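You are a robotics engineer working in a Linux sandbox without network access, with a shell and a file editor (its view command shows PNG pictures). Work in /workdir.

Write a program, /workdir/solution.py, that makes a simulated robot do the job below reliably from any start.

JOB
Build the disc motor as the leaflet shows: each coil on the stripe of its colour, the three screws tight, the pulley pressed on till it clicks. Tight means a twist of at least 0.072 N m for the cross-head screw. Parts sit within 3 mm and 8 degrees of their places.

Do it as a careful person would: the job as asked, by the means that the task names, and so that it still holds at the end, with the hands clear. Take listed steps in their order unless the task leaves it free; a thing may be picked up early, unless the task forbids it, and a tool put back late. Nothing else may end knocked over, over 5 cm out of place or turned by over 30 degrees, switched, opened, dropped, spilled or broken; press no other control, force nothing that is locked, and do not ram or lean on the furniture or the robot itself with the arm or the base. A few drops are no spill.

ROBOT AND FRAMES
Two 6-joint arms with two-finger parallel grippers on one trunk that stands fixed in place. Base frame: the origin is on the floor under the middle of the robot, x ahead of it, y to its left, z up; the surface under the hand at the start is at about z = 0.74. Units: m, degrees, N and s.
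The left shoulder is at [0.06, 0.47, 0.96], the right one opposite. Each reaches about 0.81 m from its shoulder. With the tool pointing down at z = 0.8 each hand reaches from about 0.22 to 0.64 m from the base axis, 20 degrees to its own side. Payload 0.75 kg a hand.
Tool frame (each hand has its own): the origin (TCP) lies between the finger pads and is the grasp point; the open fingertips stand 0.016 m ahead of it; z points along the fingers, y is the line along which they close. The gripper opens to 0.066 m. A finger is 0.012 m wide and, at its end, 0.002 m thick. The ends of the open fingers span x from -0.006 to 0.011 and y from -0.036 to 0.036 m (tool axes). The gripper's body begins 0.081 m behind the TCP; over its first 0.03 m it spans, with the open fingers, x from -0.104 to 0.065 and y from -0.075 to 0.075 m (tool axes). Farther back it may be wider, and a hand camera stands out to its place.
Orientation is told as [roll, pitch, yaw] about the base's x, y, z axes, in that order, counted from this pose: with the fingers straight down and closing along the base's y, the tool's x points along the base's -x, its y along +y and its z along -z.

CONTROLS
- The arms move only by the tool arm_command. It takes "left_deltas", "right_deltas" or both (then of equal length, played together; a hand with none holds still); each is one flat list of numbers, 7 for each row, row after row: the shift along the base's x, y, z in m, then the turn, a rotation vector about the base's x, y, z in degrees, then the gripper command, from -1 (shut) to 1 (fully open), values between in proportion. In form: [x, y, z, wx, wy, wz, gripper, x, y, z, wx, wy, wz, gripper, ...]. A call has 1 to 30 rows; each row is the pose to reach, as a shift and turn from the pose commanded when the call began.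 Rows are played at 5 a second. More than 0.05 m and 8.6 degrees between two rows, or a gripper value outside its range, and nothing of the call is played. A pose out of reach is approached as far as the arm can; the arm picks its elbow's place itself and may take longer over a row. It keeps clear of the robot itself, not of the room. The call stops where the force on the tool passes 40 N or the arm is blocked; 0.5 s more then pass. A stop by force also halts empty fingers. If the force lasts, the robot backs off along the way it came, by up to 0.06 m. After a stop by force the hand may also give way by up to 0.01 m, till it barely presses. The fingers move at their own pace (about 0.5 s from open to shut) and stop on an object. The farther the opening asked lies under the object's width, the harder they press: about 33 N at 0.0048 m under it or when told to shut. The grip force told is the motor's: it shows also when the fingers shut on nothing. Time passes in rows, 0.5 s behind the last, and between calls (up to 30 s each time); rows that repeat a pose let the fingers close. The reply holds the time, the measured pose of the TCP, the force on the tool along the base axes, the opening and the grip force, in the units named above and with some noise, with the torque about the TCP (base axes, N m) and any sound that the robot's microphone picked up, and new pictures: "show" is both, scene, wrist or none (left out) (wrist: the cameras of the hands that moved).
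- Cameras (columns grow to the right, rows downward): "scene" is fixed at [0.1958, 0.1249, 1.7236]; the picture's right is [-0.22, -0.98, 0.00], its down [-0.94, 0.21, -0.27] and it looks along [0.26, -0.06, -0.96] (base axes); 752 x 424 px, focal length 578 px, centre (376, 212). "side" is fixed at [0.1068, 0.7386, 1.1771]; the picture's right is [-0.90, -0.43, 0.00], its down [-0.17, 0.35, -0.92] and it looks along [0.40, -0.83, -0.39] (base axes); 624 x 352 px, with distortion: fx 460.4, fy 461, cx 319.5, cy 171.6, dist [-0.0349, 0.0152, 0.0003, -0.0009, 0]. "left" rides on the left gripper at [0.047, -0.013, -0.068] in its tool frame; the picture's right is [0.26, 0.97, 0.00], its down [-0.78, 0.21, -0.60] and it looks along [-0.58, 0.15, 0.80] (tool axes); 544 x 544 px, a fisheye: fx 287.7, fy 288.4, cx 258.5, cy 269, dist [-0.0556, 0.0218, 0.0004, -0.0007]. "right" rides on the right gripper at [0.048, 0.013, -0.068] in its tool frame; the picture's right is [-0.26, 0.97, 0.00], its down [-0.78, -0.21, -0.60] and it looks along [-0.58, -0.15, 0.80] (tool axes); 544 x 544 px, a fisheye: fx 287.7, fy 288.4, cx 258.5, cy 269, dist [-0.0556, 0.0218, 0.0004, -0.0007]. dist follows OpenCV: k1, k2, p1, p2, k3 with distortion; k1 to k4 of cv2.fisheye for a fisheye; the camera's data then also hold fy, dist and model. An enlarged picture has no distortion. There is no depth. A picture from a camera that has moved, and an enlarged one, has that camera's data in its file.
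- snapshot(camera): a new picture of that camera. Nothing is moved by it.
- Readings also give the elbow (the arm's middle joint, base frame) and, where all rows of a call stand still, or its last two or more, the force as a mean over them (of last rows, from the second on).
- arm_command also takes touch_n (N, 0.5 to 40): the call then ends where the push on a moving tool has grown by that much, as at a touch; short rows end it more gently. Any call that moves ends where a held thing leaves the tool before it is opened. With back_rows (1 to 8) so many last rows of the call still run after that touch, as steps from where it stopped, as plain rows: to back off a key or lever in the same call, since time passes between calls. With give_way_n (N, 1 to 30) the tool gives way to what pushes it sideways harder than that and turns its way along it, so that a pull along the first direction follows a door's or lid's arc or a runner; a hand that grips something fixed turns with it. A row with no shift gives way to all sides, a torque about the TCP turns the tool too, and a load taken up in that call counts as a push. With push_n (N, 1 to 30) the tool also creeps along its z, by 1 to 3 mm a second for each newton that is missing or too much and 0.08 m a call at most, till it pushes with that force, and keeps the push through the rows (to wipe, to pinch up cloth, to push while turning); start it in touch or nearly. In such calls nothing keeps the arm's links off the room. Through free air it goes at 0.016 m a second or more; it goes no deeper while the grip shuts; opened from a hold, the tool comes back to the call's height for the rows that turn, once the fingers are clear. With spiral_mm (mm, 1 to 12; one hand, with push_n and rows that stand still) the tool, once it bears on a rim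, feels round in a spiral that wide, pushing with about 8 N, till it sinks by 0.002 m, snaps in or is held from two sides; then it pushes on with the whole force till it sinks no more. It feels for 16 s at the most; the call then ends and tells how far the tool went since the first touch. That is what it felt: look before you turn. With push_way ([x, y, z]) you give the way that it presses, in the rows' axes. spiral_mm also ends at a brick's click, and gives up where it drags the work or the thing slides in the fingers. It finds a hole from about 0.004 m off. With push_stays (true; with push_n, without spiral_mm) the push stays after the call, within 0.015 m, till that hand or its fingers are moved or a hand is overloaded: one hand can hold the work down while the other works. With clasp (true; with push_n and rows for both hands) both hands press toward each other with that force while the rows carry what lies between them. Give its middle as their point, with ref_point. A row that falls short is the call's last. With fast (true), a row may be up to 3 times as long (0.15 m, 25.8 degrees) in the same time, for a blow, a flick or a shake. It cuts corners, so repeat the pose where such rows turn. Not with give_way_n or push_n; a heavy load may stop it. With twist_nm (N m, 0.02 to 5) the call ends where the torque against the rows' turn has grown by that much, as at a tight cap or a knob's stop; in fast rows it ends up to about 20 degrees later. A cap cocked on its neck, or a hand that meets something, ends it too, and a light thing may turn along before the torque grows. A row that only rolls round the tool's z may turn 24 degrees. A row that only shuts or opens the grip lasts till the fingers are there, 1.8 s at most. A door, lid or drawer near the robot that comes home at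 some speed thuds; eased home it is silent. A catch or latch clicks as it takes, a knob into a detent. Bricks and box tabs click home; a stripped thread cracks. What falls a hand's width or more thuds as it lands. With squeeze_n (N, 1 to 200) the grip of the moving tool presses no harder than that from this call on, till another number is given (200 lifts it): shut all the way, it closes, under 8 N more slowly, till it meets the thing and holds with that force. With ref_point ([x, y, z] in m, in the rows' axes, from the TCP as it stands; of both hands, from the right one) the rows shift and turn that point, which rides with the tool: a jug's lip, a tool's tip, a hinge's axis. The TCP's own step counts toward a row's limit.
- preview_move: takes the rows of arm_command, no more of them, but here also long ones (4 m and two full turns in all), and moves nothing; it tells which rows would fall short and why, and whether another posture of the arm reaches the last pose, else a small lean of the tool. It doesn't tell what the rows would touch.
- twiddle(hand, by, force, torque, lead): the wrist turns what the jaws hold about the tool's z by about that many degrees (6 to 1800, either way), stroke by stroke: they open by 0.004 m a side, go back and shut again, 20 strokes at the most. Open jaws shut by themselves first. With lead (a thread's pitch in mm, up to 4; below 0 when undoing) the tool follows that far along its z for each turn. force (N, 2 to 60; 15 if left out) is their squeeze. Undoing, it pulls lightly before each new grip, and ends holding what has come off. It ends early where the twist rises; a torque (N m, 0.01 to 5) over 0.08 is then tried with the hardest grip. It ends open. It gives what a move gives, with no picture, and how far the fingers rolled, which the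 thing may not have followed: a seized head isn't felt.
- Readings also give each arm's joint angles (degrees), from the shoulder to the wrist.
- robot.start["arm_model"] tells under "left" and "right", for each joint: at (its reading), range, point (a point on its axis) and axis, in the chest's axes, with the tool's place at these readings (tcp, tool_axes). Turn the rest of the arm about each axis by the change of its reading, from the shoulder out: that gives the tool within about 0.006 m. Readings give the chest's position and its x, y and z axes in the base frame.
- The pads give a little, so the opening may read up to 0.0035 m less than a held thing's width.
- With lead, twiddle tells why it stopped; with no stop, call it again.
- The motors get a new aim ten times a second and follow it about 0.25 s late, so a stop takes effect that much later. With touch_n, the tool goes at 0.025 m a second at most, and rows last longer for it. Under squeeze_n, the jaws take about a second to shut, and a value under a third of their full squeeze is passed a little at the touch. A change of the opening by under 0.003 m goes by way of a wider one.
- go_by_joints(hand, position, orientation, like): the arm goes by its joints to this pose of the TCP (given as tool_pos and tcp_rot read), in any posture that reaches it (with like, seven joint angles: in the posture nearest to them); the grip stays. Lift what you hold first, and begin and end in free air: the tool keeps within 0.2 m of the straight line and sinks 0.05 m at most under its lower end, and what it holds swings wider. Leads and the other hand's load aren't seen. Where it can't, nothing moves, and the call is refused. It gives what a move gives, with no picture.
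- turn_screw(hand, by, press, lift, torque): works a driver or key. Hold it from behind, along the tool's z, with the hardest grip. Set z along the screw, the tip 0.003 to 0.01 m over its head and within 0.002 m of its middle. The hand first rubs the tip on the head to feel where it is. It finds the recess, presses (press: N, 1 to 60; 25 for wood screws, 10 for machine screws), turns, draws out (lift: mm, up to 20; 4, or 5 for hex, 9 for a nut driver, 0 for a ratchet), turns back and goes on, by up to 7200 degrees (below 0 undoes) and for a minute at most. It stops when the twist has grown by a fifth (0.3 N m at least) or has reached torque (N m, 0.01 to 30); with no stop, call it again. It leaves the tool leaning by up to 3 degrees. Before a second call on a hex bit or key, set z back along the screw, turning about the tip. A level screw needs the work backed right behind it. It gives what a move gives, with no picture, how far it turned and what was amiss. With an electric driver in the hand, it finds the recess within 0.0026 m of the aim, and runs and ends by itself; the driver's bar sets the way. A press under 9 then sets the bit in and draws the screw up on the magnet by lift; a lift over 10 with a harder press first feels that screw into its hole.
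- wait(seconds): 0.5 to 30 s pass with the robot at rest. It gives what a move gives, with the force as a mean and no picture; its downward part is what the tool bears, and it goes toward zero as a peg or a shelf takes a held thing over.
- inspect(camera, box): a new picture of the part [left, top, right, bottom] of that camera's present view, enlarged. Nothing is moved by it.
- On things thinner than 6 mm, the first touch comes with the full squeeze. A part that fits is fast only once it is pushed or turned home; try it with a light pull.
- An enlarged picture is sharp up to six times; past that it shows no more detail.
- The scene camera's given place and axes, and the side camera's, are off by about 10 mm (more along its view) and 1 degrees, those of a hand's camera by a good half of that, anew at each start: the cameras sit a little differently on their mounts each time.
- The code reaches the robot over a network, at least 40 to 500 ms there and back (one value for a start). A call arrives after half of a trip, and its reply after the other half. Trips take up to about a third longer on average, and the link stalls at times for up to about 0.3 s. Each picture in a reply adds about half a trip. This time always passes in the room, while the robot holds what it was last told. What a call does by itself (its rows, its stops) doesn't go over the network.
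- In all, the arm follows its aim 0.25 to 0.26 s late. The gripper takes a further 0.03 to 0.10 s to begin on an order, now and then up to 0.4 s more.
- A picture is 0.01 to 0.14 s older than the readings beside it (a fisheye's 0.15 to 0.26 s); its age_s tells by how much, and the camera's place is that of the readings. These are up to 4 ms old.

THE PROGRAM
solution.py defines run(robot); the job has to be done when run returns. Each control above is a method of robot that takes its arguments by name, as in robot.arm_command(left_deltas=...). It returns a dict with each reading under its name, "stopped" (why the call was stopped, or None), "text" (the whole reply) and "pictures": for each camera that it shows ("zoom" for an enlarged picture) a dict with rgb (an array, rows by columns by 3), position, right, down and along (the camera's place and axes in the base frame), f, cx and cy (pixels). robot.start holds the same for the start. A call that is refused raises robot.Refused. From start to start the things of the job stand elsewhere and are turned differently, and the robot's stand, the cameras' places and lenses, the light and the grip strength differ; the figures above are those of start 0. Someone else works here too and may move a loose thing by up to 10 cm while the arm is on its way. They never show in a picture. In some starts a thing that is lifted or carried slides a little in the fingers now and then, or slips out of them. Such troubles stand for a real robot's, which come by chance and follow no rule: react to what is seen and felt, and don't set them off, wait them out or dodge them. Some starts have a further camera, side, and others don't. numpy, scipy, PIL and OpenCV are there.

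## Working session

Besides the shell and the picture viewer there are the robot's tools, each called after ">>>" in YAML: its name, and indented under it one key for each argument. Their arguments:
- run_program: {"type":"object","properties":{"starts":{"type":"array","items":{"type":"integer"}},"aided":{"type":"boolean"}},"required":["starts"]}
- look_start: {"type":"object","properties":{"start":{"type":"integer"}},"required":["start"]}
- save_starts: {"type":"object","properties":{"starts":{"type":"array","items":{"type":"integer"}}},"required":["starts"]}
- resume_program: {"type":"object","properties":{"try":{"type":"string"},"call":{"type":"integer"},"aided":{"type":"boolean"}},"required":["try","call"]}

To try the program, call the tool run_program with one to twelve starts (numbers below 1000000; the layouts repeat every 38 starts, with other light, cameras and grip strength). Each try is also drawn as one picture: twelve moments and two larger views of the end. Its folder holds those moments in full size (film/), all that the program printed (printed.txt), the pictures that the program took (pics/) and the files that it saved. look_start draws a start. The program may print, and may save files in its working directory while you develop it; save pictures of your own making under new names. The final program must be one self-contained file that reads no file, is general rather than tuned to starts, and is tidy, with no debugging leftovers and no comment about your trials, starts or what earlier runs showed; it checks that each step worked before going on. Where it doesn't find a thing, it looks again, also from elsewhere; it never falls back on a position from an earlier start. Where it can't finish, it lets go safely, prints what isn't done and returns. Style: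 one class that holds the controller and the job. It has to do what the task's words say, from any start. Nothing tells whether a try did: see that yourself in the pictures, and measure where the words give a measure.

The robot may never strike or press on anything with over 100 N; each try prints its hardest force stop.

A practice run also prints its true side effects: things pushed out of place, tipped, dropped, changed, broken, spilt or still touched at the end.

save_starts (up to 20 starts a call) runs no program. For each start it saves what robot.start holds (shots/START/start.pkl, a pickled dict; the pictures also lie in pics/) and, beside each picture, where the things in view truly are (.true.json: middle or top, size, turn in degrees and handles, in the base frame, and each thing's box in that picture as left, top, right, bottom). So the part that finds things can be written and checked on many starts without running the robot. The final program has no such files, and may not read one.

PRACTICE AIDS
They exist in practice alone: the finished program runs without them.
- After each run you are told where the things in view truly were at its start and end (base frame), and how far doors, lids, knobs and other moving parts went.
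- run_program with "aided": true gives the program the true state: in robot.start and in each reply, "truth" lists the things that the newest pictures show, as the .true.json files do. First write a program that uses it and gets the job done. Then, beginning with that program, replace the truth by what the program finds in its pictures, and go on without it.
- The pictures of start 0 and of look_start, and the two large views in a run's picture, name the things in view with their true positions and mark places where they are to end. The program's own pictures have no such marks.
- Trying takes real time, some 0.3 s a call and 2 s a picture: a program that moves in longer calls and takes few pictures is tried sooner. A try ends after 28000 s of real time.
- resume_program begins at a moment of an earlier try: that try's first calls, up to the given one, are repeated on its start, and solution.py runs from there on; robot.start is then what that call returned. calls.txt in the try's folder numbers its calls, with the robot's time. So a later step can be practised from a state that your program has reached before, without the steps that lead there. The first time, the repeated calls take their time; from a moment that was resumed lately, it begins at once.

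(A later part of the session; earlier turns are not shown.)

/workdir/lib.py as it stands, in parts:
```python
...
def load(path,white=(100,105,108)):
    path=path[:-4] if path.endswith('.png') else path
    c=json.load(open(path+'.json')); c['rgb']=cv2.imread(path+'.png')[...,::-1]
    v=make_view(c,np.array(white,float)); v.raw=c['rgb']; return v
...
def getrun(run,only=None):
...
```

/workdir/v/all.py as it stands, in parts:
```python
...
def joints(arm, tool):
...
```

```bash
cd /workdir && cat > v/q1.py <<'E'
exec(open('/workdir/lib.py').read())
L=getrun('033_start10',[1])
for n,name,k,r,aims in L.calls[68:80]:
    print(n,name,{a:(np.round(b[-7:],3) if 'deltas' in a else b) for a,b in k.items()}, len(k.get('left_deltas',[]))//7)
    print('   ',r['stopped'],r.get('left_tool_pos'),r.get('left_joint angles'))
    print('   ',[l for l in r['text'].split('\n') if not l.startswith(('left_','right_','time','chest'))])
    if aims[1] is not None: print('    aim',aims[1][:3,3],np.degrees(joints(L.arms[1],aims[1])))
E
python3 v/q1.py | cut -c1-600
```

```text
69 arm_command {'left_deltas': array([-0.  , -0.  ,  0.03, -0.61, -0.04,  0.04, -1.  ])} 7
    None [0.5013, 0.1659, 0.842] [51.8, 45.3, 0.0, 78.4, -58.7, 68.6, -63.1]
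    ["left joints allow a turn about the tool's z of: [110.0, -230.0]"]
    aim [506.88 162.21 827.65] [-51.79 -31.08  66.07  60.51  67.52  60.26]
70 inspect {'camera': 'left', 'box': [119, 143, 375, 399]} 0
    None None None
    ['1.76 times; it has an f, cx and cy of its own']
    aim [506.29 161.62 858.77] [-51.8  -34.81  66.31  59.14  68.9   63.11]
71 arm_command {'left_deltas': array([ -0.07,   0.05,  -0.01,  -0.61,   4.4 , 132.63,  -1.  ])} 27
    None [0.4409, 0.1988, 0.8564] [34.3, 65.2, 0.0, 29.3, 3.4, 125.8, 3.6]
    ['left hand out of reach, approached as far as the arm can: row 19 (row 19: joint 5 at its end (1 is at the shoulder); short by 0.003 m and 4.0 degrees)', "left joints allow a turn about the tool's z of: [170.0, -170.0]"]
    aim [506.29 161.62 858.77] [-51.8  -34.81  66.31  59.14  68.9   63.11]
72 go_by_joints {'hand': 'left', 'position': [0.4437178997517818, 0.19757758626277755, 0.8666027685862133], 'orientation': [-1.0834238777082021, 38.870957899573064, -31.93377468423424]} 0
    None [0.4412, 0.199, 0.8556] [34.3, 65.2, 0.0, 29.4, 3.3, 125.6, 3.7]
    []
    aim [443.72 197.58 866.6 ] [-34.29 -14.68  17.63  -3.16 125.82  -3.69]
73 go_by_joints {'hand': 'left', 'position': [0.4442711825543405, 0.19830153008324017, 0.8654895716502549], 'orientation': [-1.066867058239869, 38.87924749498817, -31.586303988296105]} 0
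    None [0.4413, 0.1992, 0.8555] [34.3, 65.2, 0.0, 29.4, 3.2, 125.6, 3.7]
    []
    aim [444.27 198.3  865.49] [-34.14 -14.63  17.74  -3.28 125.65  -3.9 ]
74 arm_command {'left_deltas': array([-0.01,  0.01, -0.02,  4.85, 14.14, 19.03, -1.  ])} 9
    None [0.4308, 0.2052, 0.8427] [31.9, 65.7, 0.0, 33.2, 10.2, 125.7, 12.0]
    ['left hand out of reach, approached as far as the arm can: row 4 (row 4: joint 5 at its end (1 is at the shoulder); short by 0.007 m and 8.0 degrees)', "left joints allow a turn about the tool's z of: [180.0, -160.0]"]
    aim [444.27 198.3  865.49] [-34.14 -14.63  17.74  -3.28 125.65  -3.9 ]
75 go_by_joints {'hand': 'left', 'position': [0.4342030201653834, 0.20447113690500107, 0.8520355313500789], 'orientation': [-2.338807127212393, 44.215392338538415, -23.24015613162135]} 0
    None [0.4311, 0.2054, 0.8425] [31.9, 65.7, 0.0, 33.1, 10.1, 125.6, 12.0]
    []
    aim [434.2  204.47 852.04] [-31.78 -13.98  21.42 -10.21 125.77 -12.18]
76 go_by_joints {'hand': 'left', 'position': [0.4347339979039257, 0.2051391774872721, 0.8516080216651628], 'orientation': [-2.1950016584828558, 44.32567335165623, -23.00648960433297]} 0
    None [0.4312, 0.2054, 0.8424] [31.9, 65.8, 0.0, 33.1, 10.1, 125.6, 12.0]
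    []
    aim [434.73 205.14 851.61] [-31.69 -13.76  21.11 -10.19 125.97 -12.29]
77 arm_command {'left_deltas': array([ 0.  ,  0.01, -0.01,  2.82,  9.11,  9.85, -1.  ])} 7
    None [0.4242, 0.213, 0.8389] [29.9, 65.0, 0.0, 37.5, 14.6, 125.1, 17.1]
    ['left hand out of reach, approached as far as the arm can: row 3 (row 3: joint 5 at its end (1 is at the shoulder); short by 0.008 m and 3.0 degrees)', "left joints allow a turn about the tool's z of: [190.0, -150.0]"]
    aim [434.73 205.14 851.61] [-31.69 -13.76  21.11 -10.19 125.97 -12.29]
78 go_by_joints {'hand': 'left', 'position': [0.42802611815927766, 0.21276753975979543, 0.8475964208435779], 'orientation': [-2.3238583292313515, 48.267486082543826, -16.740405458846624]} 0
    None [0.4245, 0.2131, 0.8388] [29.9, 65.0, 0.0, 37.3, 14.7, 125.2, 17.5]
    []
    aim [428.03 212.77 847.6 ] [-29.69 -14.7   25.68 -14.66 125.29 -17.36]
79 go_by_joints {'hand': 'left', 'position': [0.4285547508567846, 0.21328314949032878, 0.8473256886199226], 'orientation': [-2.0716294495890066, 48.47420852587081, -16.12674359200934]} 0
    None [0.4246, 0.2132, 0.8388] [29.8, 65.0, 0.0, 37.3, 14.6, 125.2, 17.5]
    []
    aim [428.55 213.28 847.33] [-29.54 -14.44  25.32 -14.86 125.55 -17.82]
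80 arm_command {'left_deltas': array([ 0.01,  0.  , -0.  ,  1.15,  5.36,  3.2 , -1.  ])} 6
    None [0.4202, 0.2183, 0.8332] [28.8, 65.4, 0.0, 39.2, 16.8, 125.3, 19.3]
    ['left hand out of reach, approached as far as the arm can: row 3 (row 3: joint 5 at its end (1 is at the shoulder); short by 0.01 m and 2.0 degrees)', "left joints allow a turn about the tool's z of: [190.0, -150.0]"]
    aim [428.55 213.28 847.33] [-29.54 -14.44  25.32 -14.86 125.55 -17.82]
```

```bash
cd /workdir && python3 -c "
import pickle
s=pickle.load(open('shots/0/start.pkl','rb'))
for h in ('left','right'):
    m=s['arm_model'][h]; print(h,m['at'],m['range'])
"; for s in 9 11; do echo == $s; grep -v 'settle\|base \|found \|at head\| lug\| head\| work' runs/033_start$s/notes.txt | cut -c1-170 | awk 'length>0' > v/n$s.txt; wc -l v/n$s.txt; done; grep -v 'stroke\| hold\| over\| dip\| low\|gap\|examine\|at grip' v/n9.txt | head -150
```

```text
left [40.69, 7.69, 0.0, 88.58, -0.03, 84.62, 40.47] [[-175.0, 175.0], [-104.0, 70.0], [0.0, 0.0], [2.0, 178.0], [-175.0, 175.0], [-105.0, 126.0], [-175.0, 175.0]]
right [53.51, 23.48, 0.0, 68.94, 0.04, 88.51, 53.13] [[-175.0, 175.0], [-104.0, 70.0], [0.0, 0.0], [2.0, 178.0], [-175.0, 175.0], [-105.0, 126.0], [-175.0, 175.0]]
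== 9
134 v/n9.txt
== 11
219 v/n11.txt
0 t0 start 9
36 t83 CHECKPOINT 
36 t83 PLAN plate right 1.52 [  25. -190.   13.] tilt 0 w 15.8 [ 28. -43.  86.  24.  30. -51.] [ 48. -32.  52.   9.  48. -18.] the plate
53 t139  slot 0.64 368 [-0.1   0.2   0.28] [-0.05  0.38  0.51]
53 t139  slot 0.63 369 [-0.34  0.41  0.52] [-0.05  0.38  0.51]
53 t139 CHECKPOINT 
53 t139 PLAN screw right 0.61 [-169.  -29.    9.] tilt 0 w 9.2 [ 63. -39.  76.   0.  37.   7.] [ 49. -35.  55.   2.  53.   2.] the screw at 240 degrees
69 t165  in 8.67 1.45 1.7
74 t172 CHECKPOINT 
74 t172 PLAN screw right 4.89 [ -42. -242.   10.] tilt 0 w 9.2 [ 45. -29.  61. -22.  81. 137.] [ 46. -23.  38.   3.  38.  -1.] the screw at 0 degrees
91 t208  in 9.29 0.69 2.59
96 t216 CHECKPOINT 
96 t216 fan right 4 150 300 3.09
100 t228 screw 0 5.67 -2.6 -2.6 0
108 t244 screw 1 4.84 -29.8 -27.2 0
117 t260 screw 2 4.45 34.95 -25.25 0
125 t274 screw 3 3.73 6.29 -28.66 0
133 t288 screw 4 3.08 -25.71 -31.99 0
141 t302 screw 5 2.29 39.49 -24.81 0
148 t315 screw 6 1.81 9.89 -29.6 0
158 t332 screw 7 1.14 -22.9 -32.79 0
168 t349 screw 8 0.78 -31.34 -8.44 1
175 t360 screw 9 0.86 -30.9 0.44 2
176 t363 CHECKPOINT 
176 t363 fan left 38 40 90 10.61
181 t377 screw 0 4.85 -41.45 -41.45 0
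187 t392 screw 1 4.66 -40.17 1.28 0
190 t402 screw 2 4.45 -40.23 -0.06 0
193 t412 screw 3 4.23 -40.65 -0.42 0
197 t423 screw 4 4.01 -40.32 0.33 0
201 t434 screw 5 3.84 -40.41 -0.08 0
204 t443 screw 6 3.58 -38.43 1.98 0
207 t453 screw 7 3.38 -38.89 -0.47 0
210 t463 screw 8 3.23 -38.15 0.74 0
214 t474 screw 9 2.93 -35.77 2.39 0
219 t486 screw 10 2.74 -33.49 2.28 0
224 t498 screw 11 2.56 -31.83 1.66 0
228 t510 screw 12 2.39 -27.72 4.11 0
232 t521 screw 13 2.26 -24.61 3.11 0
235 t530 screw 14 2.12 -22.27 2.34 0
238 t540 screw 15 1.9 -21.38 0.89 0
244 t554 screw 16 1.73 -20.86 0.52 0
250 t568 screw 17 1.5 -21.07 -0.21 0
256 t581 screw 18 1.29 -21.17 -0.11 0
260 t592 screw 19 1.06 -21.47 -0.3 0
266 t606 screw 20 0.94 -20.1 1.37 0
272 t620 screw 21 0.71 -21.43 -1.33 0
277 t631 screw 22 0.58 9.24 30.67 0
283 t643 screw 23 0.4 38.72 29.48 0
289 t656 screw 24 0.33 -20.15 31.13 0
295 t669 screw 25 0.19 7.14 27.3 0
301 t681 screw 26 0.04 -42.51 40.34 0
307 t693 screw 27 0.0 -43.69 -1.17 1
313 t704 screw 28 0.04 -43.36 0.32 2
314 t707 CRASH Traceback (most recent call last):
  File "solution.py", line 2167, in run
    experiment(d)
    ~~~~~~~~~~^^^
  File "solution.py", line 2200, in experiment
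    d.complete([d.steps[5][k] for k in screws[s]])
    ~~~~~~~~~~^^^^^^^^^^^^^^^^^^^^^^^^^^^^^^^^^^^^
  File "solution.py", line 2058, in complete
    self.advance(slots)
    ~~~~~~~~~~~~^^^^^^^
  File "solution.py", line 2151, in advance
    if os.path.exists('/workdir/STOP') or time.time() > self.until: raise KeyboardInterrupt('stopped by hand')
                                                                    ^^^^^^^^^^^^^^^^^^^^^^^^^^^^^^^^^^^^^^^^^^
KeyboardInterrupt: stopped by hand
```

```bash
cd /workdir && for s in 1 22 5 16; do echo == $s; sed -n '/PLAN driver/,$p' runs/033_start$s/notes.txt | grep -v 'settle\| lug\| work\|examine\|at grip\| gap\| low' | cut -c1-230; done
```

```text
== 1
265 t503 PLAN driver right 2.2 32.2 [ 14. -78. 131.  -8.  18.   6.] 20.0
273 t520  hold 0.76 469 [-0.67 -0.12 -0.52 -0.14 -0.8  -1.  ]
276 t531  hold 0.78 469 [ 0.02  0.05  0.04 -0.1   0.02 -0.03]
277 t531  head 0.86 136 [0.47 0.39 0.68] [-0.05  1.39 -0.42]
277 t531  cross 30.95 0.0 [(117.0, [0.448, -0.117, 0.809]), (-109.0, [0.543, -0.173, 0.809]), (20.0, [0.45, -0.118, 0.881])]
284 t542  over False [1.52 0.18 3.37] [-0.56 -0.7   1.11]
285 t544    dip [ 0.88 -0.63 -0.57] [-4.3 -3.7 -1.8]
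286 t545    dip [ 1.03 -0.49 -0.57] [-2.2 -1.7  1.3]
287 t548  twist 37.0 [-7.3 -6.6  1. ] [ 0.16 -0.28  0.29] [1.48 1.51 2.28]
290 t554  hold 0.78 476 [ 0.57 -0.04 -0.18 -0.08  1.29 -0.13]
291 t554  head 0.87 136 [0.51 0.41 0.63] [ 0.21  0.77 -0.39]
291 t554  cross 0.67 30.28 [(89.0, [0.448, -0.117, 0.809]), (-109.0, [0.543, -0.173, 0.809]), (10.0, [0.45, -0.117, 0.881])]
294 t558  hold 0.75 476 [ 0.01  0.1  -0.07 -0.01 -0.02  0.16]
295 t558  head 0.81 136 [0.55 0.61 0.98] [ 1.65  1.29 -0.85]
295 t558  cross -14.04 0.0 [(89.0, [0.448, -0.117, 0.809]), (-109.0, [0.543, -0.173, 0.809]), (-33.0, [0.542, -0.174, 0.877])]
302 t570  over True [0.19 0.21 2.96] [-0.53 -0.74  0.57]
303 t572    dip [ 0.46 -1.06 -0.21] [-1.3 -0.8  1.3]
304 t573    dip [ 1.05  1.09 -0.4 ] [1.9 1.6 2.7]
305 t576  twist 37.0 [3.6 2.1 0.3] [-0.05 -0.15  0.35] [3.03 1.16 2.46]
308 t582  hold 0.74 481 [ 0.93  0.03 -0.29 -0.17  2.01 -0.54]
309 t582  head 0.84 127 [0.24 0.55 0.62] [ 0.97  0.25 -0.11]
309 t582  cross -43.93 29.89 [(89.0, [0.448, -0.117, 0.809]), (-136.0, [0.544, -0.173, 0.809]), (-45.0, [0.545, -0.176, 0.88])]
311 t591  hold 0.75 481 [-0.03  0.01  0.1  -0.06  0.05 -0.13]
319 t602  over False [1.64 1.25 3.91] [-0.14  0.06 -0.12]
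320 t603    dip [-0.89  0.06 -1.53] [-2.8 -1.4 -1.4]
321 t605    dip [-2.12 -0.69 -4.76] [ 1.6  0.1 -3. ]
327 t612  hold 0.62 475 [-1.02  0.03  0.31  0.1  -2.34  0.57]
327 t612  in 10.43 2.7 1.54
331 t619 CHECKPOINT end
== 22
219 t556 PLAN driver right 2.34 32.2 [  0. -79. 133.  11.  16. -15.] 20.0
226 t574  hold 0.75 455 [-0.11 -0.23 -0.32 -1.57 -0.46 -3.96]
229 t580  hold 0.74 464 [-0.05 -0.12  0.06 -0.33  0.06 -1.14]
230 t580  head 0.92 137 [0.74 0.28 0.57] [-0.32  0.91 -0.06]
230 t580  cross -31.66 0.0 [(130.0, [0.448, -0.165, 0.814]), (56.0, [0.448, -0.276, 0.809]), (-44.0, [0.451, -0.28, 0.88])]
232 t586  over True [1.76 0.49 3.98] [-0.14 -0.31  0.36]
233 t588    dip [ 0.4   0.6  -0.68] [-5.3 -0.5 -2.7]
234 t590    dip [ 0.5   1.16 -0.58] [-3.5 -1.4  3.9]
235 t593  twist 37.0 [0.7 0.3 2.7] [-0.01 -0.19  0.4 ] [4.12 2.38 2.06]
238 t599  hold 0.74 467 [ 0.11  0.15 -0.12 -0.54  0.01 -0.89]
239 t599  head 0.93 137 [0.86 0.33 0.67] [-0.64  1.04  0.12]
239 t599  cross 31.15 27.19 [(129.0, [0.449, -0.165, 0.814]), (32.0, [0.447, -0.276, 0.809]), (-43.0, [0.451, -0.28, 0.88])]
241 t606  hold 0.75 472 [ 0.08 -0.15 -0.06  0.04 -0.07  0.17]
246 t615  over True [ 2.13 -0.34  4.53] [ 0.1  -0.37 -0.25]
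247 t617    dip [-1.05  0.09 -2.05] [-1.9 -0.5  0.7]
248 t618    dip [-2.48 -0.14 -4.79] [-4.5 -0.3 -3.2]
254 t627  hold 0.69 462 [-1.08 -0.02  0.46 -0.16 -2.41 -0.21]
254 t627  in 11.58 2.93 2.41
258 t636 CHECKPOINT end
== 5
287 t634 PLAN driver right 4.55 35.5 [ 33. -54.  98. -32.  62. 129.] 30.0
294 t653  hold 0.78 510 [-0.56 -0.07  0.29  0.59 -0.14 -0.52]
297 t674  hold 0.76 511 [-0.   -0.07 -0.22 -0.01 -0.13 -0.16]
298 t674  head 0.75 134 [0.98 0.37 0.23] [ 1.09  1.73 -1.09]
298 t674  cross -29.12 0.0 [(-125.0, [0.596, -0.122, 0.809]), (52.0, [0.597, -0.119, 0.878])]
303 t682  over True [0.87 0.35 6.3 ] [-0.13 -0.19  0.22]
304 t683    dip [-0.53 -0.16  2.02] [2.5 1.1 1.4]
305 t685    dip [-0.79 -0.63  1.63] [5.2 3.4 2.9]
306 t688  twist 37.0 [6.6 4.5 2.6] [-0.27  0.15  0.25] [3.28 0.18 3.21]
309 t693  hold 0.76 520 [ 1.09  0.01 -0.69 -0.27  2.34  0.02]
310 t693  head 0.76 134 [0.93 0.35 0.26] [ 0.69  1.51 -1.06]
310 t693  cross 33.45 27.42 [(-152.0, [0.596, -0.122, 0.809]), (50.0, [0.598, -0.118, 0.879])]
312 t703  hold 0.78 519 [ 0.18  0.02  0.18 -0.32  0.17 -0.48]
316 t709  over True [ 2.34 -0.1   4.75] [-0.16 -0.45  0.1 ]
317 t710    dip [ 1.94 -0.08  3.02] [-5.9 -1.3  8.7]
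318 t711    dip [2.07 0.32 2.94] [-4.4 -2.2 13.5]
320 t713  hold 0.78 519 [-0.1   0.02 -0.11  0.01  0.07  0.06]
328 t723  over False [6.79 0.05 5.85] [-0.62 -1.51  1.31]
329 t724    dip [6.02 0.29 5.13] [-7.8 -2.2 10.7]
330 t726    dip [6.25 0.65 5.  ] [-1.3 -2.6 15.4]
332 t727  hold 0.77 524 [ 0.18  0.14 -0.12 -0.01  0.44  0.17]
340 t737  over False [ 3.58 -1.11  5.34] [-0.96 -0.41  0.53]
341 t738    dip [ 1.24 -0.75 -2.77] [-0.5  0.8 -1.1]
347 t745  hold 0.64 525 [ 0.   -0.05 -0.09 -0.15 -0.09 -0.15]
347 t745  in 10.56 1.98 1.78
351 t751 CHECKPOINT end
== 16
335 t557 PLAN driver right 2.43 35.5 [   1.  -76.  128.   27.   44. -123.] 20.0
341 t569  hold 0.71 488 [-1.08  1.07 -0.39 -1.89 -0.92  1.01]
344 t580  hold 0.65 482 [ 0.39 -0.13 -0.35  0.1   0.03  0.08]
345 t580  head 0.86 137 [0.67 0.25 0.53] [ 2.19  0.64 -1.76]
345 t580  cross -36.45 0.0 [(-31.0, [0.49, -0.17, 0.809]), (-125.0, [0.394, -0.115, 0.809]), (-129.0, [0.39, -0.117, 0.882])]
348 t585  over True [0.72 1.38 4.37] [0.23 0.06 0.11]
349 t587    dip [-0.78  0.82  0.89] [2.1 2.5 2.9]
350 t588    dip [-0.68  0.81  0.89] [ 0.8 -0.5  4.5]
351 t591  twist 37.0 [-1.5 -3.   4.4] [ 0.05 -0.12  0.46] [3.49 2.08 3.6 ]
354 t596  hold 0.65 491 [ 0.27  0.05 -0.26  0.05  0.69  0.16]
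355 t596  head 0.86 136 [0.73 0.28 0.43] [ 1.06 -0.35 -1.46]
355 t596  cross 24.77 28.78 [(-31.0, [0.49, -0.17, 0.809]), (-151.0, [0.393, -0.115, 0.809]), (-128.0, [0.389, -0.117, 0.881])]
358 t599  hold 0.69 493 [ 0.03 -0.03  0.55 -0.17  0.32 -0.43]
359 t599  head 0.65 125 [0.16 0.39 0.16] [ 1.68 -0.51 -0.32]
359 t599  cross -32.67 0.0 [(-31.0, [0.49, -0.17, 0.809]), (-151.0, [0.393, -0.115, 0.809]), (-130.0, [0.484, -0.172, 0.877])]
361 t603  over True [1.47 0.85 5.2 ] [ 0.08 -0.31  0.25]
362 t604    dip [-0.02  1.01 -0.49] [ 1.1  0.9 -1. ]
363 t605    dip [ 0.21  1.12 -0.9 ] [3.3 2.  2.6]
364 t609  twist 37.0 [0.7 0.8 2.5] [-0.2   0.06  0.35] [2.07 1.55 1.95]
367 t614  hold 0.67 497 [ 0.4   0.04 -0.32 -0.11  1.   -0.29]
368 t614  head 0.69 114 [-0.19  0.64  0.19] [ 1.68 -0.51 -0.32]
368 t614  cross 23.07 34.26 [(-58.0, [0.49, -0.171, 0.809]), (-152.0, [0.394, -0.115, 0.809]), (-127.0, [0.485, -0.175, 0.88])]
370 t625  hold 0.7 495 [ 0.11  0.04 -0.06 -0.02 -0.07  0.14]
373 t628  over True [2.6  0.1  3.68] [-0.15 -0.41 -0.02]
374 t630    dip [-1.43 -0.37 -3.84] [-0.7  0.4  0.9]
380 t636  hold 0.56 495 [ 0.03 -0.1  -0.15  0.2  -0.1   0.21]
380 t636  in 10.02 0.43 0.52
384 t642 CHECKPOINT end
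```

```bash
cd /workdir && cat src/e_set.py; sed -n '/^def make_kind/,$p' src/d_kit.py | cut -c1-200; grep -n "HOLDER" src/*.py | cut -c1-220
```

```text
# ---------------------------------------------------------------------------------------------------- the parts


FLIP = pose(turn(X, 180))


def make_grip(way, point, width, depth, cost=0.0):
    """The fingers close on a point of a part, along its y turned by way, and their tips reach that deep past it. A point
    under the part's middle is taken from below."""
    down = FINGERS_DOWN if point[2] > 0 else np.eye(3)
    return Record(at=pose(turn(UP, way) @ down, point), width=width, depth=depth, cost=cost)


def end_grips(height, width, *depths):
    return [make_grip(0, (0, 0, side * height), width, depth, k) for side in (1, -1) for k, depth in enumerate(depths)]


def holding(grip, pitch, slant=0, twist=0):
    """The tool's pose in the part's frame, pitched about the line along which the fingers close. The part comes round
    from a slant or a twist of that line as they shut."""
    return grip.at @ pose(turn(UP, twist) @ turn(X, slant) @ turn(Y, pitch)) @ pose(None, UP * grip.depth - TIP)


def make_kind(name, shape, paint, grips, **traits):
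    """A kind of part. It fits its place again after a turn by period (0: by any angle) and, if it flips, upside down.
    It shows as a blob of some radius at one of some heights, in its homes or loose; it may lean, lie, and be spun in ways
    that look different. Let go at a tilt of up to rights, it falls upright."""
    corners = shape.faces.reshape(-1, 3)
    usual = dict(period=0, flips=False, lies=False, lean=28, spins=(0,), heights=(9,), homes=(), sure=0.42, pitches=60, rights=33)
    return Record(name=name, shape=shape, paint=paint, grips=grips, dots=dots(shape, 2.5), foot=corners[:, 2].min(),
                  hull=hull(np.unique(corners.round(2), axis=0)), top=corners[:, 2].max(),
                  radius=np.linalg.norm(corners, axis=1).max(), **{**usual, **traits})


COIL_GRIPS = [make_grip(way, (0, 0, height), width, 8, cost) for height in (8.6, -8.6)
              for way, width, cost in ((0, 23.8, 0), (90, 26, 0.3), (50, 27.9, 1.5), (130, 27.9, 1.5))]
COILS = {paint: make_kind(name + " coil", coil_shape(paint), paint, COIL_GRIPS, period=180, lies=True, spins=(0, 45, 90, 135),
                          blob=13, heights=(12,)) for paint, name in ((RED, "red"), (YELLOW, "yellow"), (BLUE, "blue"))}
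BEARING = make_kind("bearing", bearing_shape(), ANY, end_grips(2.5, 30, 2.5, 1), flips=True, lean=18, blob=15,
                    homes=[spun(0, (x, 115, 12)) for x in (-65, -125)], pitches=45)
SLEEVE = make_kind("sleeve", sleeve_shape(), BRASS, end_grips(1.5, 18, 3.5), flips=True, lies=True, blob=9)
PULLEY = make_kind("pulley", pulley_shape(), ORANGE, end_grips(6.5, 32, 7), flips=True, lies=True, blob=16, heights=(13,))
SCREW = make_kind("screw", screw_shape(), ANY, [make_grip(0, (0, 0, 7.6), 9.2, 3), make_grip(0, (0, 0, 7.6), 9.2, 1.2, 1),
                                                make_grip(0, (0, 0, -6), 5, 3, 3)],
                  lies=True, lean=60, blob=6, heights=(4, 16), pitches=85, rights=3)
ROTOR = make_kind("rotor", rotor_shape(), DARK, [make_grip(0, (0, 0, 44), 7.6, 6)], lean=24, spins=(0, 22), blob=50,
                  heights=(31,), homes=[spun(0, (-90, 214.5, 38))], pitches=55, rights=3)
PLATE = make_kind("plate", plate_shape(), ANY, [make_grip(way, (38, 0, 2.7), 15.8, 4) for way in (0, 180)], period=120, lean=7,
                  spins=range(0, 120, 20), blob=30, heights=(7,), homes=[spun(0, (25, -190, 14))], sure=0.3, pitches=45, rights=8)
DRIVER = make_kind("screwdriver", driver_shape(), ANY, [make_grip(way, (0, 0, 28), width, 10, cost) for way, width, cost in
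                                                       ((0, 32.2, 0), (90, 35.5, 1), (45, 36.5, 5), (135, 36.5, 5))],
                   period=180, lean=4, blob=17, heights=(90,), homes=[spun(9.5, (-115, -235, 48))], rights=3)
POST_TOP = post_top_shape()
KIT = [DRIVER, ROTOR, PLATE, BEARING, BEARING, PULLEY, *COILS.values(), *COILS.values(), SLEEVE, SCREW, SCREW, SCREW]


def make_slot(name, kind, seat, entry, until, hover=12):
    """A part's place in the base's frame. The part enters it entry higher, is brought to hover over that, and may be let
    go until higher than its place."""
    return Record(name=name, kind=kind, seat=seat, entry=entry, until=until, hover=hover, thing=None, cross=None, bitten=False,
                  turned=0.0, fast=False)


HOLDER = make_slot("the screwdriver", DRIVER, DRIVER.homes[0], 43, 12)


def leaflet_steps(stripes):
    """The places of the parts, step by step."""
    return [[make_slot("the lower bearing", BEARING, spun(0, UP * 11.5), 5, 3)],
            [make_slot("the %s at %d degrees" % (COILS[paint].name, way), COILS[paint], spun(way + 90, polar(38, way, 21.3)), 18.3, 5)
             for way, paint in zip(CORES, stripes)],
            [make_slot("the rotor", ROTOR, spun(0, UP * 38.3), 9, 2)],
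            [make_slot("the sleeve", SLEEVE, spun(0, UP * 56.2), 41.6, 12)],
            [make_slot("the plate", PLATE, spun(0, UP * 60), 3, 1, 33)],
            [make_slot("the screw at %d degrees" % way, SCREW, spun(way, polar(64, way, 60)), 15.9, 9) for way in POSTS],
            [make_slot("the upper bearing", BEARING, spun(0, UP * 67.5), 28.3, 5)],
            [make_slot("the pulley", PULLEY, spun(0, UP * 83.5), 15.8, 3)]]


def right_way_up(kind, at, up=UP):
    return at @ FLIP if kind.flips and at[:3, 2] @ up < 0 else at


def turns(kind):
    return range(0, 360, kind.period or 15)


def lined_up(kind, seat, at):
    """Of the poses in which a part fits a seat, the one that is turned least from its present pose."""
    local = inv(seat) @ at
    yaw = heading(swing(local[:3, 2], UP) @ local[:3, 0])
    return seat @ spun(yaw - wrap(yaw, kind.period) if kind.period else yaw)


def resting(base, kind, rot, point):
    """The pose, with these axes and over this point, in which a part touches the board or the table."""
    corners = kind.hull.corners @ rot.T + (point[0], point[1], 0)
    return pose(rot, (point[0], point[1], (ground(base, corners) - corners[:, 2]).max()))


def flattened(at):
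    """The nearest pose in which a part stands or lies flat."""
    axis = at[:3, 2]
    return pose(swing(axis, axis * (UP if abs(axis[2]) > 0.7 else (1, 1, 0))) @ at[:3, :3], at[:3, 3])


def settled(base, kind, at):
    """The pose that a part falls into when it is let go on the ground."""
    return resting(base, kind, flattened(right_way_up(kind, at))[:3, :3], at[:3, 3])


def misfit(kind, at, seat):
    """How high a part is over its seat, how far beside it, and by how many degrees it is turned from it."""
    d = offset(at, lined_up(kind, seat, at))
    return d[2], math.hypot(d[0], d[1]), math.degrees(np.linalg.norm(d[3:]))


src/e_set.py:64:HOLDER = make_slot("the screwdriver", DRIVER, DRIVER.homes[0], 43, 12)
src/r_finish.py:150:        base = self.insert(arm, Record(slot=HOLDER, seat=self.base @ HOLDER.seat))
src/r_finish.py:153:        thing.at = self.base @ HOLDER.seat
```

```bash
cd /workdir && for s in 20 21 0 13 19; do echo == $s; grep 'press\|SETBACK\|STOP/' runs/033_start$s/notes.txt | cut -c1-200 | tail -9; tail -4 runs/033_start$s/notes.txt | head -3| cut -c1-200; done
```

```text
== 20
198 t442  press 22 [ 3.95  4.09 -0.8 ] [3.3 5.3 9.3] False
199 t443  press 28 [ 4.5   4.7  -1.06] [ 2.7  2.7 17.6] False
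200 t444  press 34 [ 5.31  5.5  -1.05] [-1.9 -1.5 20.5] False
201 t446  press 40 [ 5.73  5.79 -1.34] [-3.2 -2.2 26.1] False
202 t447  press 46 [ 7.12  7.07 -1.18] [-4.7 -3.6 28.3] False
203 t448  press 52 [ 8.3   8.11 -1.81] [-7.1 -6.2 34. ] False
204 t449  press 58 [ 9.72  9.61 -1.82] [-12.  -11.2  35. ] False
205 t450 STOP/SOUND arm_command stopped in row 1 (right hand): the force on the tool passed its limit at 40 N (the readings are from after the stop); the commanded pose is now the measured one []
206 t451  press 64 [ 9.03  9.74 -0.09] [-1.3  0.   0.5] False
206 t451  press 64 [ 9.03  9.74 -0.09] [-1.3  0.   0.5] False
210 t455  slot 0.72 298 [-0.53  0.35  0.19] [0.22 0.33 0.29]
210 t455  slot 0.72 298 [-0.52  0.35  0.23] [0.22 0.33 0.29]
== 21
203 t427  press 16 [2.48 2.59 0.48] [-0.2  1.1  4. ] False
204 t428 STOP/SOUND arm_command None ['heard: snap']
204 t428  press 22 [ 3.47  3.4  -1.17] [ 1.7  0.3 10.1] False
205 t430  press 28 [ 4.2   3.75 -1.61] [-0.1 -0.3 17.8] False
206 t431  press 34 [ 4.65  4.18 -1.88] [-5.4 -5.1 24.1] False
207 t432  press 40 [ 7.57  6.69 -1.77] [-4.7 -5.3 24.9] False
208 t433  press 46 [ 8.1   7.05 -2.1 ] [-5.8 -4.8 33.9] False
209 t434 STOP/SOUND arm_command stopped in row 2 (right hand): the force on the tool passed its limit at 47 N (the readings are from after the stop); the commanded pose is now the measured one []
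210 t435  press 52 [ 8.67  7.29 -0.88] [-3.7 -3.   1.2] False
210 t435  press 52 [ 8.67  7.29 -0.88] [-3.7 -3.   1.2] False
214 t440  slot 0.79 268 [0.24 0.43 0.04] [0.69 0.35 0.06]
214 t440  slot 0.79 268 [0.24 0.43 0.06] [0.69 0.35 0.06]
== 0
210 t397 STOP/SOUND arm_command None ['heard: snap']
210 t397  press 22 [ 4.14  2.34 -0.76] [-2.  -3.9  8.6] False
211 t398  press 28 [ 5.17  2.95 -1.23] [ 0.7 -0.6 16.2] False
212 t399  press 34 [ 5.75  3.46 -1.4 ] [-0.9 -1.5 20.4] False
213 t400  press 40 [ 7.72  5.23 -1.41] [-4.4 -4.7 25.6] False
214 t401  press 46 [ 8.29  5.55 -1.64] [-7.2 -7.  29.2] False
215 t402  press 52 [ 9.49  6.38 -2.01] [-6.2 -7.  37.1] False
216 t403 STOP/SOUND arm_command stopped in row 2 (right hand): the force on the tool passed its limit at 46 N (the readings are from after the stop); the commanded pose is now the measured one []
217 t404  press 58 [11.08  8.14 -0.05] [4.5 3.3 2.1] False
217 t404  press 58 [11.08  8.14 -0.05] [4.5 3.3 2.1] False
221 t408  slot 0.76 281 [-0.18  0.44  0.23] [0.65 0.7  0.29]
221 t408  slot 0.76 283 [-0.16  0.46  0.29] [0.65 0.7  0.29]
== 13
179 t324  press 22 [ 3.82  2.08 -0.53] [ 3.3  0.8 10.6] False
180 t325  press 28 [ 5.42  3.45 -0.69] [-0.3 -0.7 14.5] False
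181 t326  press 34 [ 7.25  5.12 -0.73] [ 0.4 -2.  19.5] False
182 t327  press 40 [ 8.28  6.09 -0.79] [-2.1 -2.7 22.9] False
183 t328  press 46 [ 9.39  6.71 -0.96] [ -9.6 -10.4  26.4] False
184 t329  press 52 [11.56  9.07 -0.79] [-11.6 -11.8  29. ] False
185 t330  press 58 [13.11 10.34 -1.24] [-14.3 -13.9  33.1] False
186 t331  press 64 [16.11 11.75 -9.91] [-8.1 -7.5 26.8] False
188 t333 STOP/SOUND arm_command stopped in row 2 (right hand): the held thing left the tool; the commanded pose is now the measured one []
188 t333 STOP/SOUND arm_command stopped in row 2 (right hand): the held thing left the tool; the commanded pose is now the measured one []
191 t335  slot 0.69 334 [-0.41  0.77  0.2 ] [0.56 0.41 0.2 ]
191 t335  slot 0.69 332 [-0.4   0.77  0.27] [0.56 0.41 0.2 ]
== 19
232 t454  press 10 [1.43 0.68 1.43] [4.6 4.3 3.3] False
233 t455  press 16 [2.66 1.88 0.71] [0.1 0.8 6.7] False
234 t456 STOP/SOUND arm_command None ['heard: snap']
234 t456  press 22 [ 3.21  1.88 -0.6 ] [-0.4 -0.2 11.3] False
235 t458  press 28 [ 4.45  2.66 -0.72] [-1.2 -0.9 18.1] False
236 t459  press 34 [ 5.07  3.28 -0.93] [-5.1 -3.7 25.4] False
237 t460  press 40 [ 5.57  3.61 -1.04] [-5.  -4.4 31.3] False
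238 t461 STOP/SOUND arm_command stopped in row 2 (right hand): the force on the tool passed its limit at 48 N (the readings are from after the stop); the commanded pose is now the measured one []
239 t462  press 46 [ 4.9   4.08 -0.24] [-7.3 -7.1 -1.2] False
239 t462  press 46 [ 4.9   4.08 -0.24] [-7.3 -7.1 -1.2] False
243 t466  slot 0.72 264 [-0.05  0.35  0.05] [ 0.89  0.11 -0.09]
243 t466  slot 0.73 263 [-0.04  0.36  0.05] [ 0.89  0.11 -0.09]
```

```bash
cd /workdir && grep -h "heard" runs/*/notes.txt | sed 's/.*\(heard[^]]*\).*/\1/' | sort | uniq -c; for s in 20 13; do grep -B2 -A1 'heard' runs/033_start$s/notes.txt | cut -c1-160; done; cat > v/q1.py <<'E'
exec(open('/workdir/lib.py').read())
L=getrun('033_start21',[1])
for n,name,k,r,aims in L.calls:
    if 'heard' in r['text']: print(r)
E
python3 v/q1.py | cut -c1-1800
for s in 21 0 20; do echo == $s; grep -B12 -A8 SETBACK runs/033_start$s/notes.txt | cut -c1-200; done
```

```text
      5 heard: snap'
      1 heard: thud'
196 t440  press 10 [2.49 2.08 5.  ] [0.4 1.5 2.8] False
197 t441  press 16 [2.98 2.75 0.63] [1.8 1.7 4.9] False
198 t442 STOP/SOUND arm_command None ['heard: snap']
198 t442  press 22 [ 3.95  4.09 -0.8 ] [3.3 5.3 9.3] False
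177 t322  press 10 [2.61 1.4  1.71] [3.8 3.5 3.6] False
178 t323  press 16 [3.67 2.16 0.65] [2.8 2.3 6.3] False
179 t324 STOP/SOUND arm_command None ['heard: snap']
179 t324  press 22 [ 3.82  2.08 -0.53] [ 3.3  0.8 10.6] False
{'stopped': None, 'text': "time_s: 428.4\nleft_tool_pos: [0.4021, 0.4748, 0.9794]\nleft_tcp_rot: [-1.1, -1.8, 1.1]\nleft_wrist_force: [0.2, -0.1, 0.3]\nleft_wrist_torque: [0.03, -0.02, -0.02]\nleft_finger_gap: 0.066\nleft_finger_force: 0.0\nleft_joint angles: [-1.5, -2.3, 0.0, 108.3, 1.1, 72.2, -0.8]\nleft_elbow: [0.1093, 0.4733, 1.2621]\nright_tool_pos: [0.4867, -0.1118, 0.8606]\nright_tcp_rot: [2.8, -13.4, 40.9]\nright_wrist_force: [1.7, 0.3, 10.1]\nright_wrist_torque: [-0.26, 0.2, 0.02]\nright_finger_gap: 0.0197\nright_finger_force: 0.1\nright_joint angles: [38.8, 37.7, 0.0, 73.0, 4.0, 56.1, -4.3]\nright_elbow: [0.2396, -0.3274, 1.1613]\nright joints allow a turn about the tool's z of: [180.0, -170.0]\nchest position: [-0.0002, -0.0002, 0.96]\nchest axes: [[1.0, 0.0, 0.0002], [0.0, 1.0, 0.0], [-0.0002, 0.0, 1.0]]\nheard: snap", 'time_s': 428.4, 'left_tool_pos': [0.4021, 0.4748, 0.9794], 'left_tcp_rot': [-1.1, -1.8, 1.1], 'left_wrist_force': [0.2, -0.1, 0.3], 'left_wrist_torque': [0.03, -0.02, -0.02], 'left_finger_gap': 0.066, 'left_finger_force': 0.0, 'left_joint angles': [-1.5, -2.3, 0.0, 108.3, 1.1, 72.2, -0.8], 'left_elbow': [0.1093, 0.4733, 1.2621], 'right_tool_pos': [0.4867, -0.1118, 0.8606], 'right_tcp_rot': [2.8, -13.4, 40.9], 'right_wrist_force': [1.7, 0.3, 10.1], 'right_wrist_torque': [-0.26, 0.2, 0.02], 'right_finger_gap': 0.0197, 'right_finger_force': 0.1, 'right_joint angles': [38.8, 37.7, 0.0, 73.0, 4.0, 56.1, -4.3], 'right_elbow': [0.2396, -0.3274, 1.1613], "right joints allow a turn about the tool's z of": [180.0, -170.0], 'chest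 position': [-0.0002, -0.0002, 0.96], 'chest axes': [[1.0, 0.0, 0.0002], [0.0, 1.0, 0.0], [-0.0002, 0.0, 1.0]], 'heard': 'snap', 'truth': [{'name': 'red coil', 'centre': [0.586, 0.077, 0.758], 'size': [0.026, 0.024, 0.019], 'ya
== 21
143 t299  in 6.14 1.45 1.08
148 t305  slot 0.82 377 [1.35 0.15 0.07] [ 0.32 -0.14  0.37]
148 t305  slot 0.82 377 [1.29 0.17 0.21] [ 0.32 -0.14  0.37]
148 t305 CHECKPOINT 
148 t305 PLAN pulley right 11.12 [116.  36.   6.] tilt 30 w 32 [ 28. -12.  28.  31.  57. 161.] [ 10. -25.  56. -13.  84. -30.] [  35. -320.    3.]
150 t325 examine 2 pulley right 0.81 144 [0.2  0.21 0.97] [ 0.52 -0.    0.85]
152 t329      settle [-1.8  -1.01 -7.33] [0.3 0.  0.1] [-0.    0.66  0.  ] [1. 1. 1.]
153 t331      settle [-1.13 -0.63 -4.59] [0.35 0.   0.75] [-0.    2.47 -0.  ] [1. 1. 1.]
154 t332      settle [-1.97 -1.04 -1.45] [0.11 0.   1.81] [-0.    0.18 -0.42] [1. 1. 1.]
155 t334      settle [0. 0. 0.] [0.67 0.   0.61] [-0. -0. -0.] [1.   1.15 1.3 ]
155 t334  at grip [ 4.49  1.55 10.81] [-0.19 -0.42  0.38]
156 t335  gap 0.0 32 26.3
158 t338 SETBACK RuntimeError('the fingers missed the pulley') 
158 t338 CHECKPOINT 
158 t338 PLAN pulley right 10.61 [116.  36.   6.] tilt 31 w 32 [ 28. -11.  26.  30.  59. 162.] [ 10. -25.  56. -13.  84. -30.] [  35. -320.    3.]
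160 t348 examine 2 pulley right 0.81 145 [0.02 0.01 0.49] [ 0.52 -0.    0.85]
162 t353      settle [-1.26  0.61 -2.36] [1.15 0.   0.25] [1.29 0.62 0.  ] [1. 1. 1.]
163 t354      settle [0. 0. 0.] [0.19 0.   0.51] [ 0. -0. -0.] [1. 1. 1.]
164 t356      settle [1.63 0.88 2.59] [0.15 0.   1.08] [-0.    0.    1.27] [1. 1. 1.]
164 t356  at grip [1.31 0.59 0.91] [ 0.01 -0.78  0.11]
165 t357  gap 31.2 32 32.7
== 0
37 t74 found yellow coil [ 11. 214.  10.] [0. 0. 1.]
37 t74 found blue coil [ -88. -152.   10.] [-0. -0.  1.]
37 t74 found blue coil [-170.  143.   10.] [-0.  0.  1.]
37 t74 found sleeve [ 25. 300.  -0.] [-0.07  1.    0.  ]
37 t74 found screw [ -64. -255.   10.] [-0.  0.  1.]
37 t74 found screw [-188. -175.    0.] [ 0. -0.  1.]
37 t74 found screw [-160. -141.   10.] [-0.  0.  1.]
37 t74 CHECKPOINT 
37 t74 PLAN bearing right 1.95 [-126.  115.   13.] tilt 0 w 30 [ 60. -25.  47.   1.  56.   0.] [ 43. -28.  53.   1.  53.  -0.] the lower bearing
39 t108 examine 2 bearing right 0.83 240 [-0.22 -0.24  0.48] [ 0. -0.  1.]
40 t111  at grip [0.12 0.11 1.16] [ 0.18 -0.02  0.01]
41 t112  gap 0.0 30 25.7
43 t115 SETBACK RuntimeError('the fingers missed the bearing') 
43 t115 CHECKPOINT 
43 t115 PLAN bearing right 1.94 [-126.  114.   14.] tilt 0 w 30 [ 60. -25.  47.   1.  56.   0.] [ 43. -28.  53.   1.  53.  -0.] the lower bearing
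45 t121 examine 2 bearing right 0.8 244 [ 0.24  0.95 -0.41] [0. 0. 1.]
47 t124      settle [ 0.27  0.46 -1.81] [0.59 0.   1.13] [-0.    0.61  0.5 ] [1. 1. 1.]
47 t124  at grip [ 1.26 -0.19  0.49] [ 0.08 -0.19 -0.03]
48 t126  gap 28.6 30 32.9
49 t128  gap 28.6 30
50 t128  hold 0.79 582 [ 0.41 -0.22 -1.2   1.63 -0.17 -0.  ]
== 20
67 t163  work 0.66 0.66 675 [-0.57  0.67  0.05  0.05  0.03  0.11]
69 t168      settle [ 1.16  1.58 -0.17] [0.61 0.   2.02] [0.53 1.04 0.51] [1. 1. 1.]
70 t169      settle [0.61 1.29 1.18] [0.7  0.   0.95] [-0.26  0.    0.88] [1. 1. 1.]
70 t169  over True [1.17 0.23 3.18] [-0.11 -0.33  0.57]
71 t170    dip [-0.75 -1.12 -3.85] [-6.  -4.4 -2.7]
72 t172    low [0.25 0.09 0.78] [ 3.9  1.8 -1.9]
73 t172  hold 0.45 495 [-0.03 -0.15  0.27  0.24 -0.3   0.06]
73 t172  hold 0.45 496 [-0.03 -0.15  0.22  0.21 -0.27  0.  ]
73 t172  in 0.61 0.62 0.82
78 t179  slot 0.74 392 [0.1  0.74 0.04] [-0.51  0.37  0.16]
78 t179  slot 0.75 392 [0.01 0.78 0.14] [-0.51  0.37  0.16]
78 t179 CHECKPOINT 
78 t179 SETBACK RuntimeError('no grip is found for the sleeve') 
78 t179 CHECKPOINT 
82 t218 found sleeve [120.  25.   0.] [0.71 0.09 0.7 ]
82 t218 CHECKPOINT 
82 t218 PLAN sleeve right 35.98 [120.  25.   0.] tilt 45 w 18 [ 34. -10.  27.  22.  46.  14.] [ 68. -23.  58. -34.  85. 141.] [-145.  -40.    9.]
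84 t234 examine 2 sleeve right 0.61 163 [-1.24  0.15  0.84] [0.72 0.18 0.67]
84 t234 examine 0.8 sleeve right 0.6 163 [-0.43  0.9  -0.13] [0.71 0.17 0.69]
84 t234 examine 4.5 sleeve right 0.59 163 [-0.18  1.16 -0.6 ] [0.71 0.17 0.69]
84 t234 CHECKPOINT 
```

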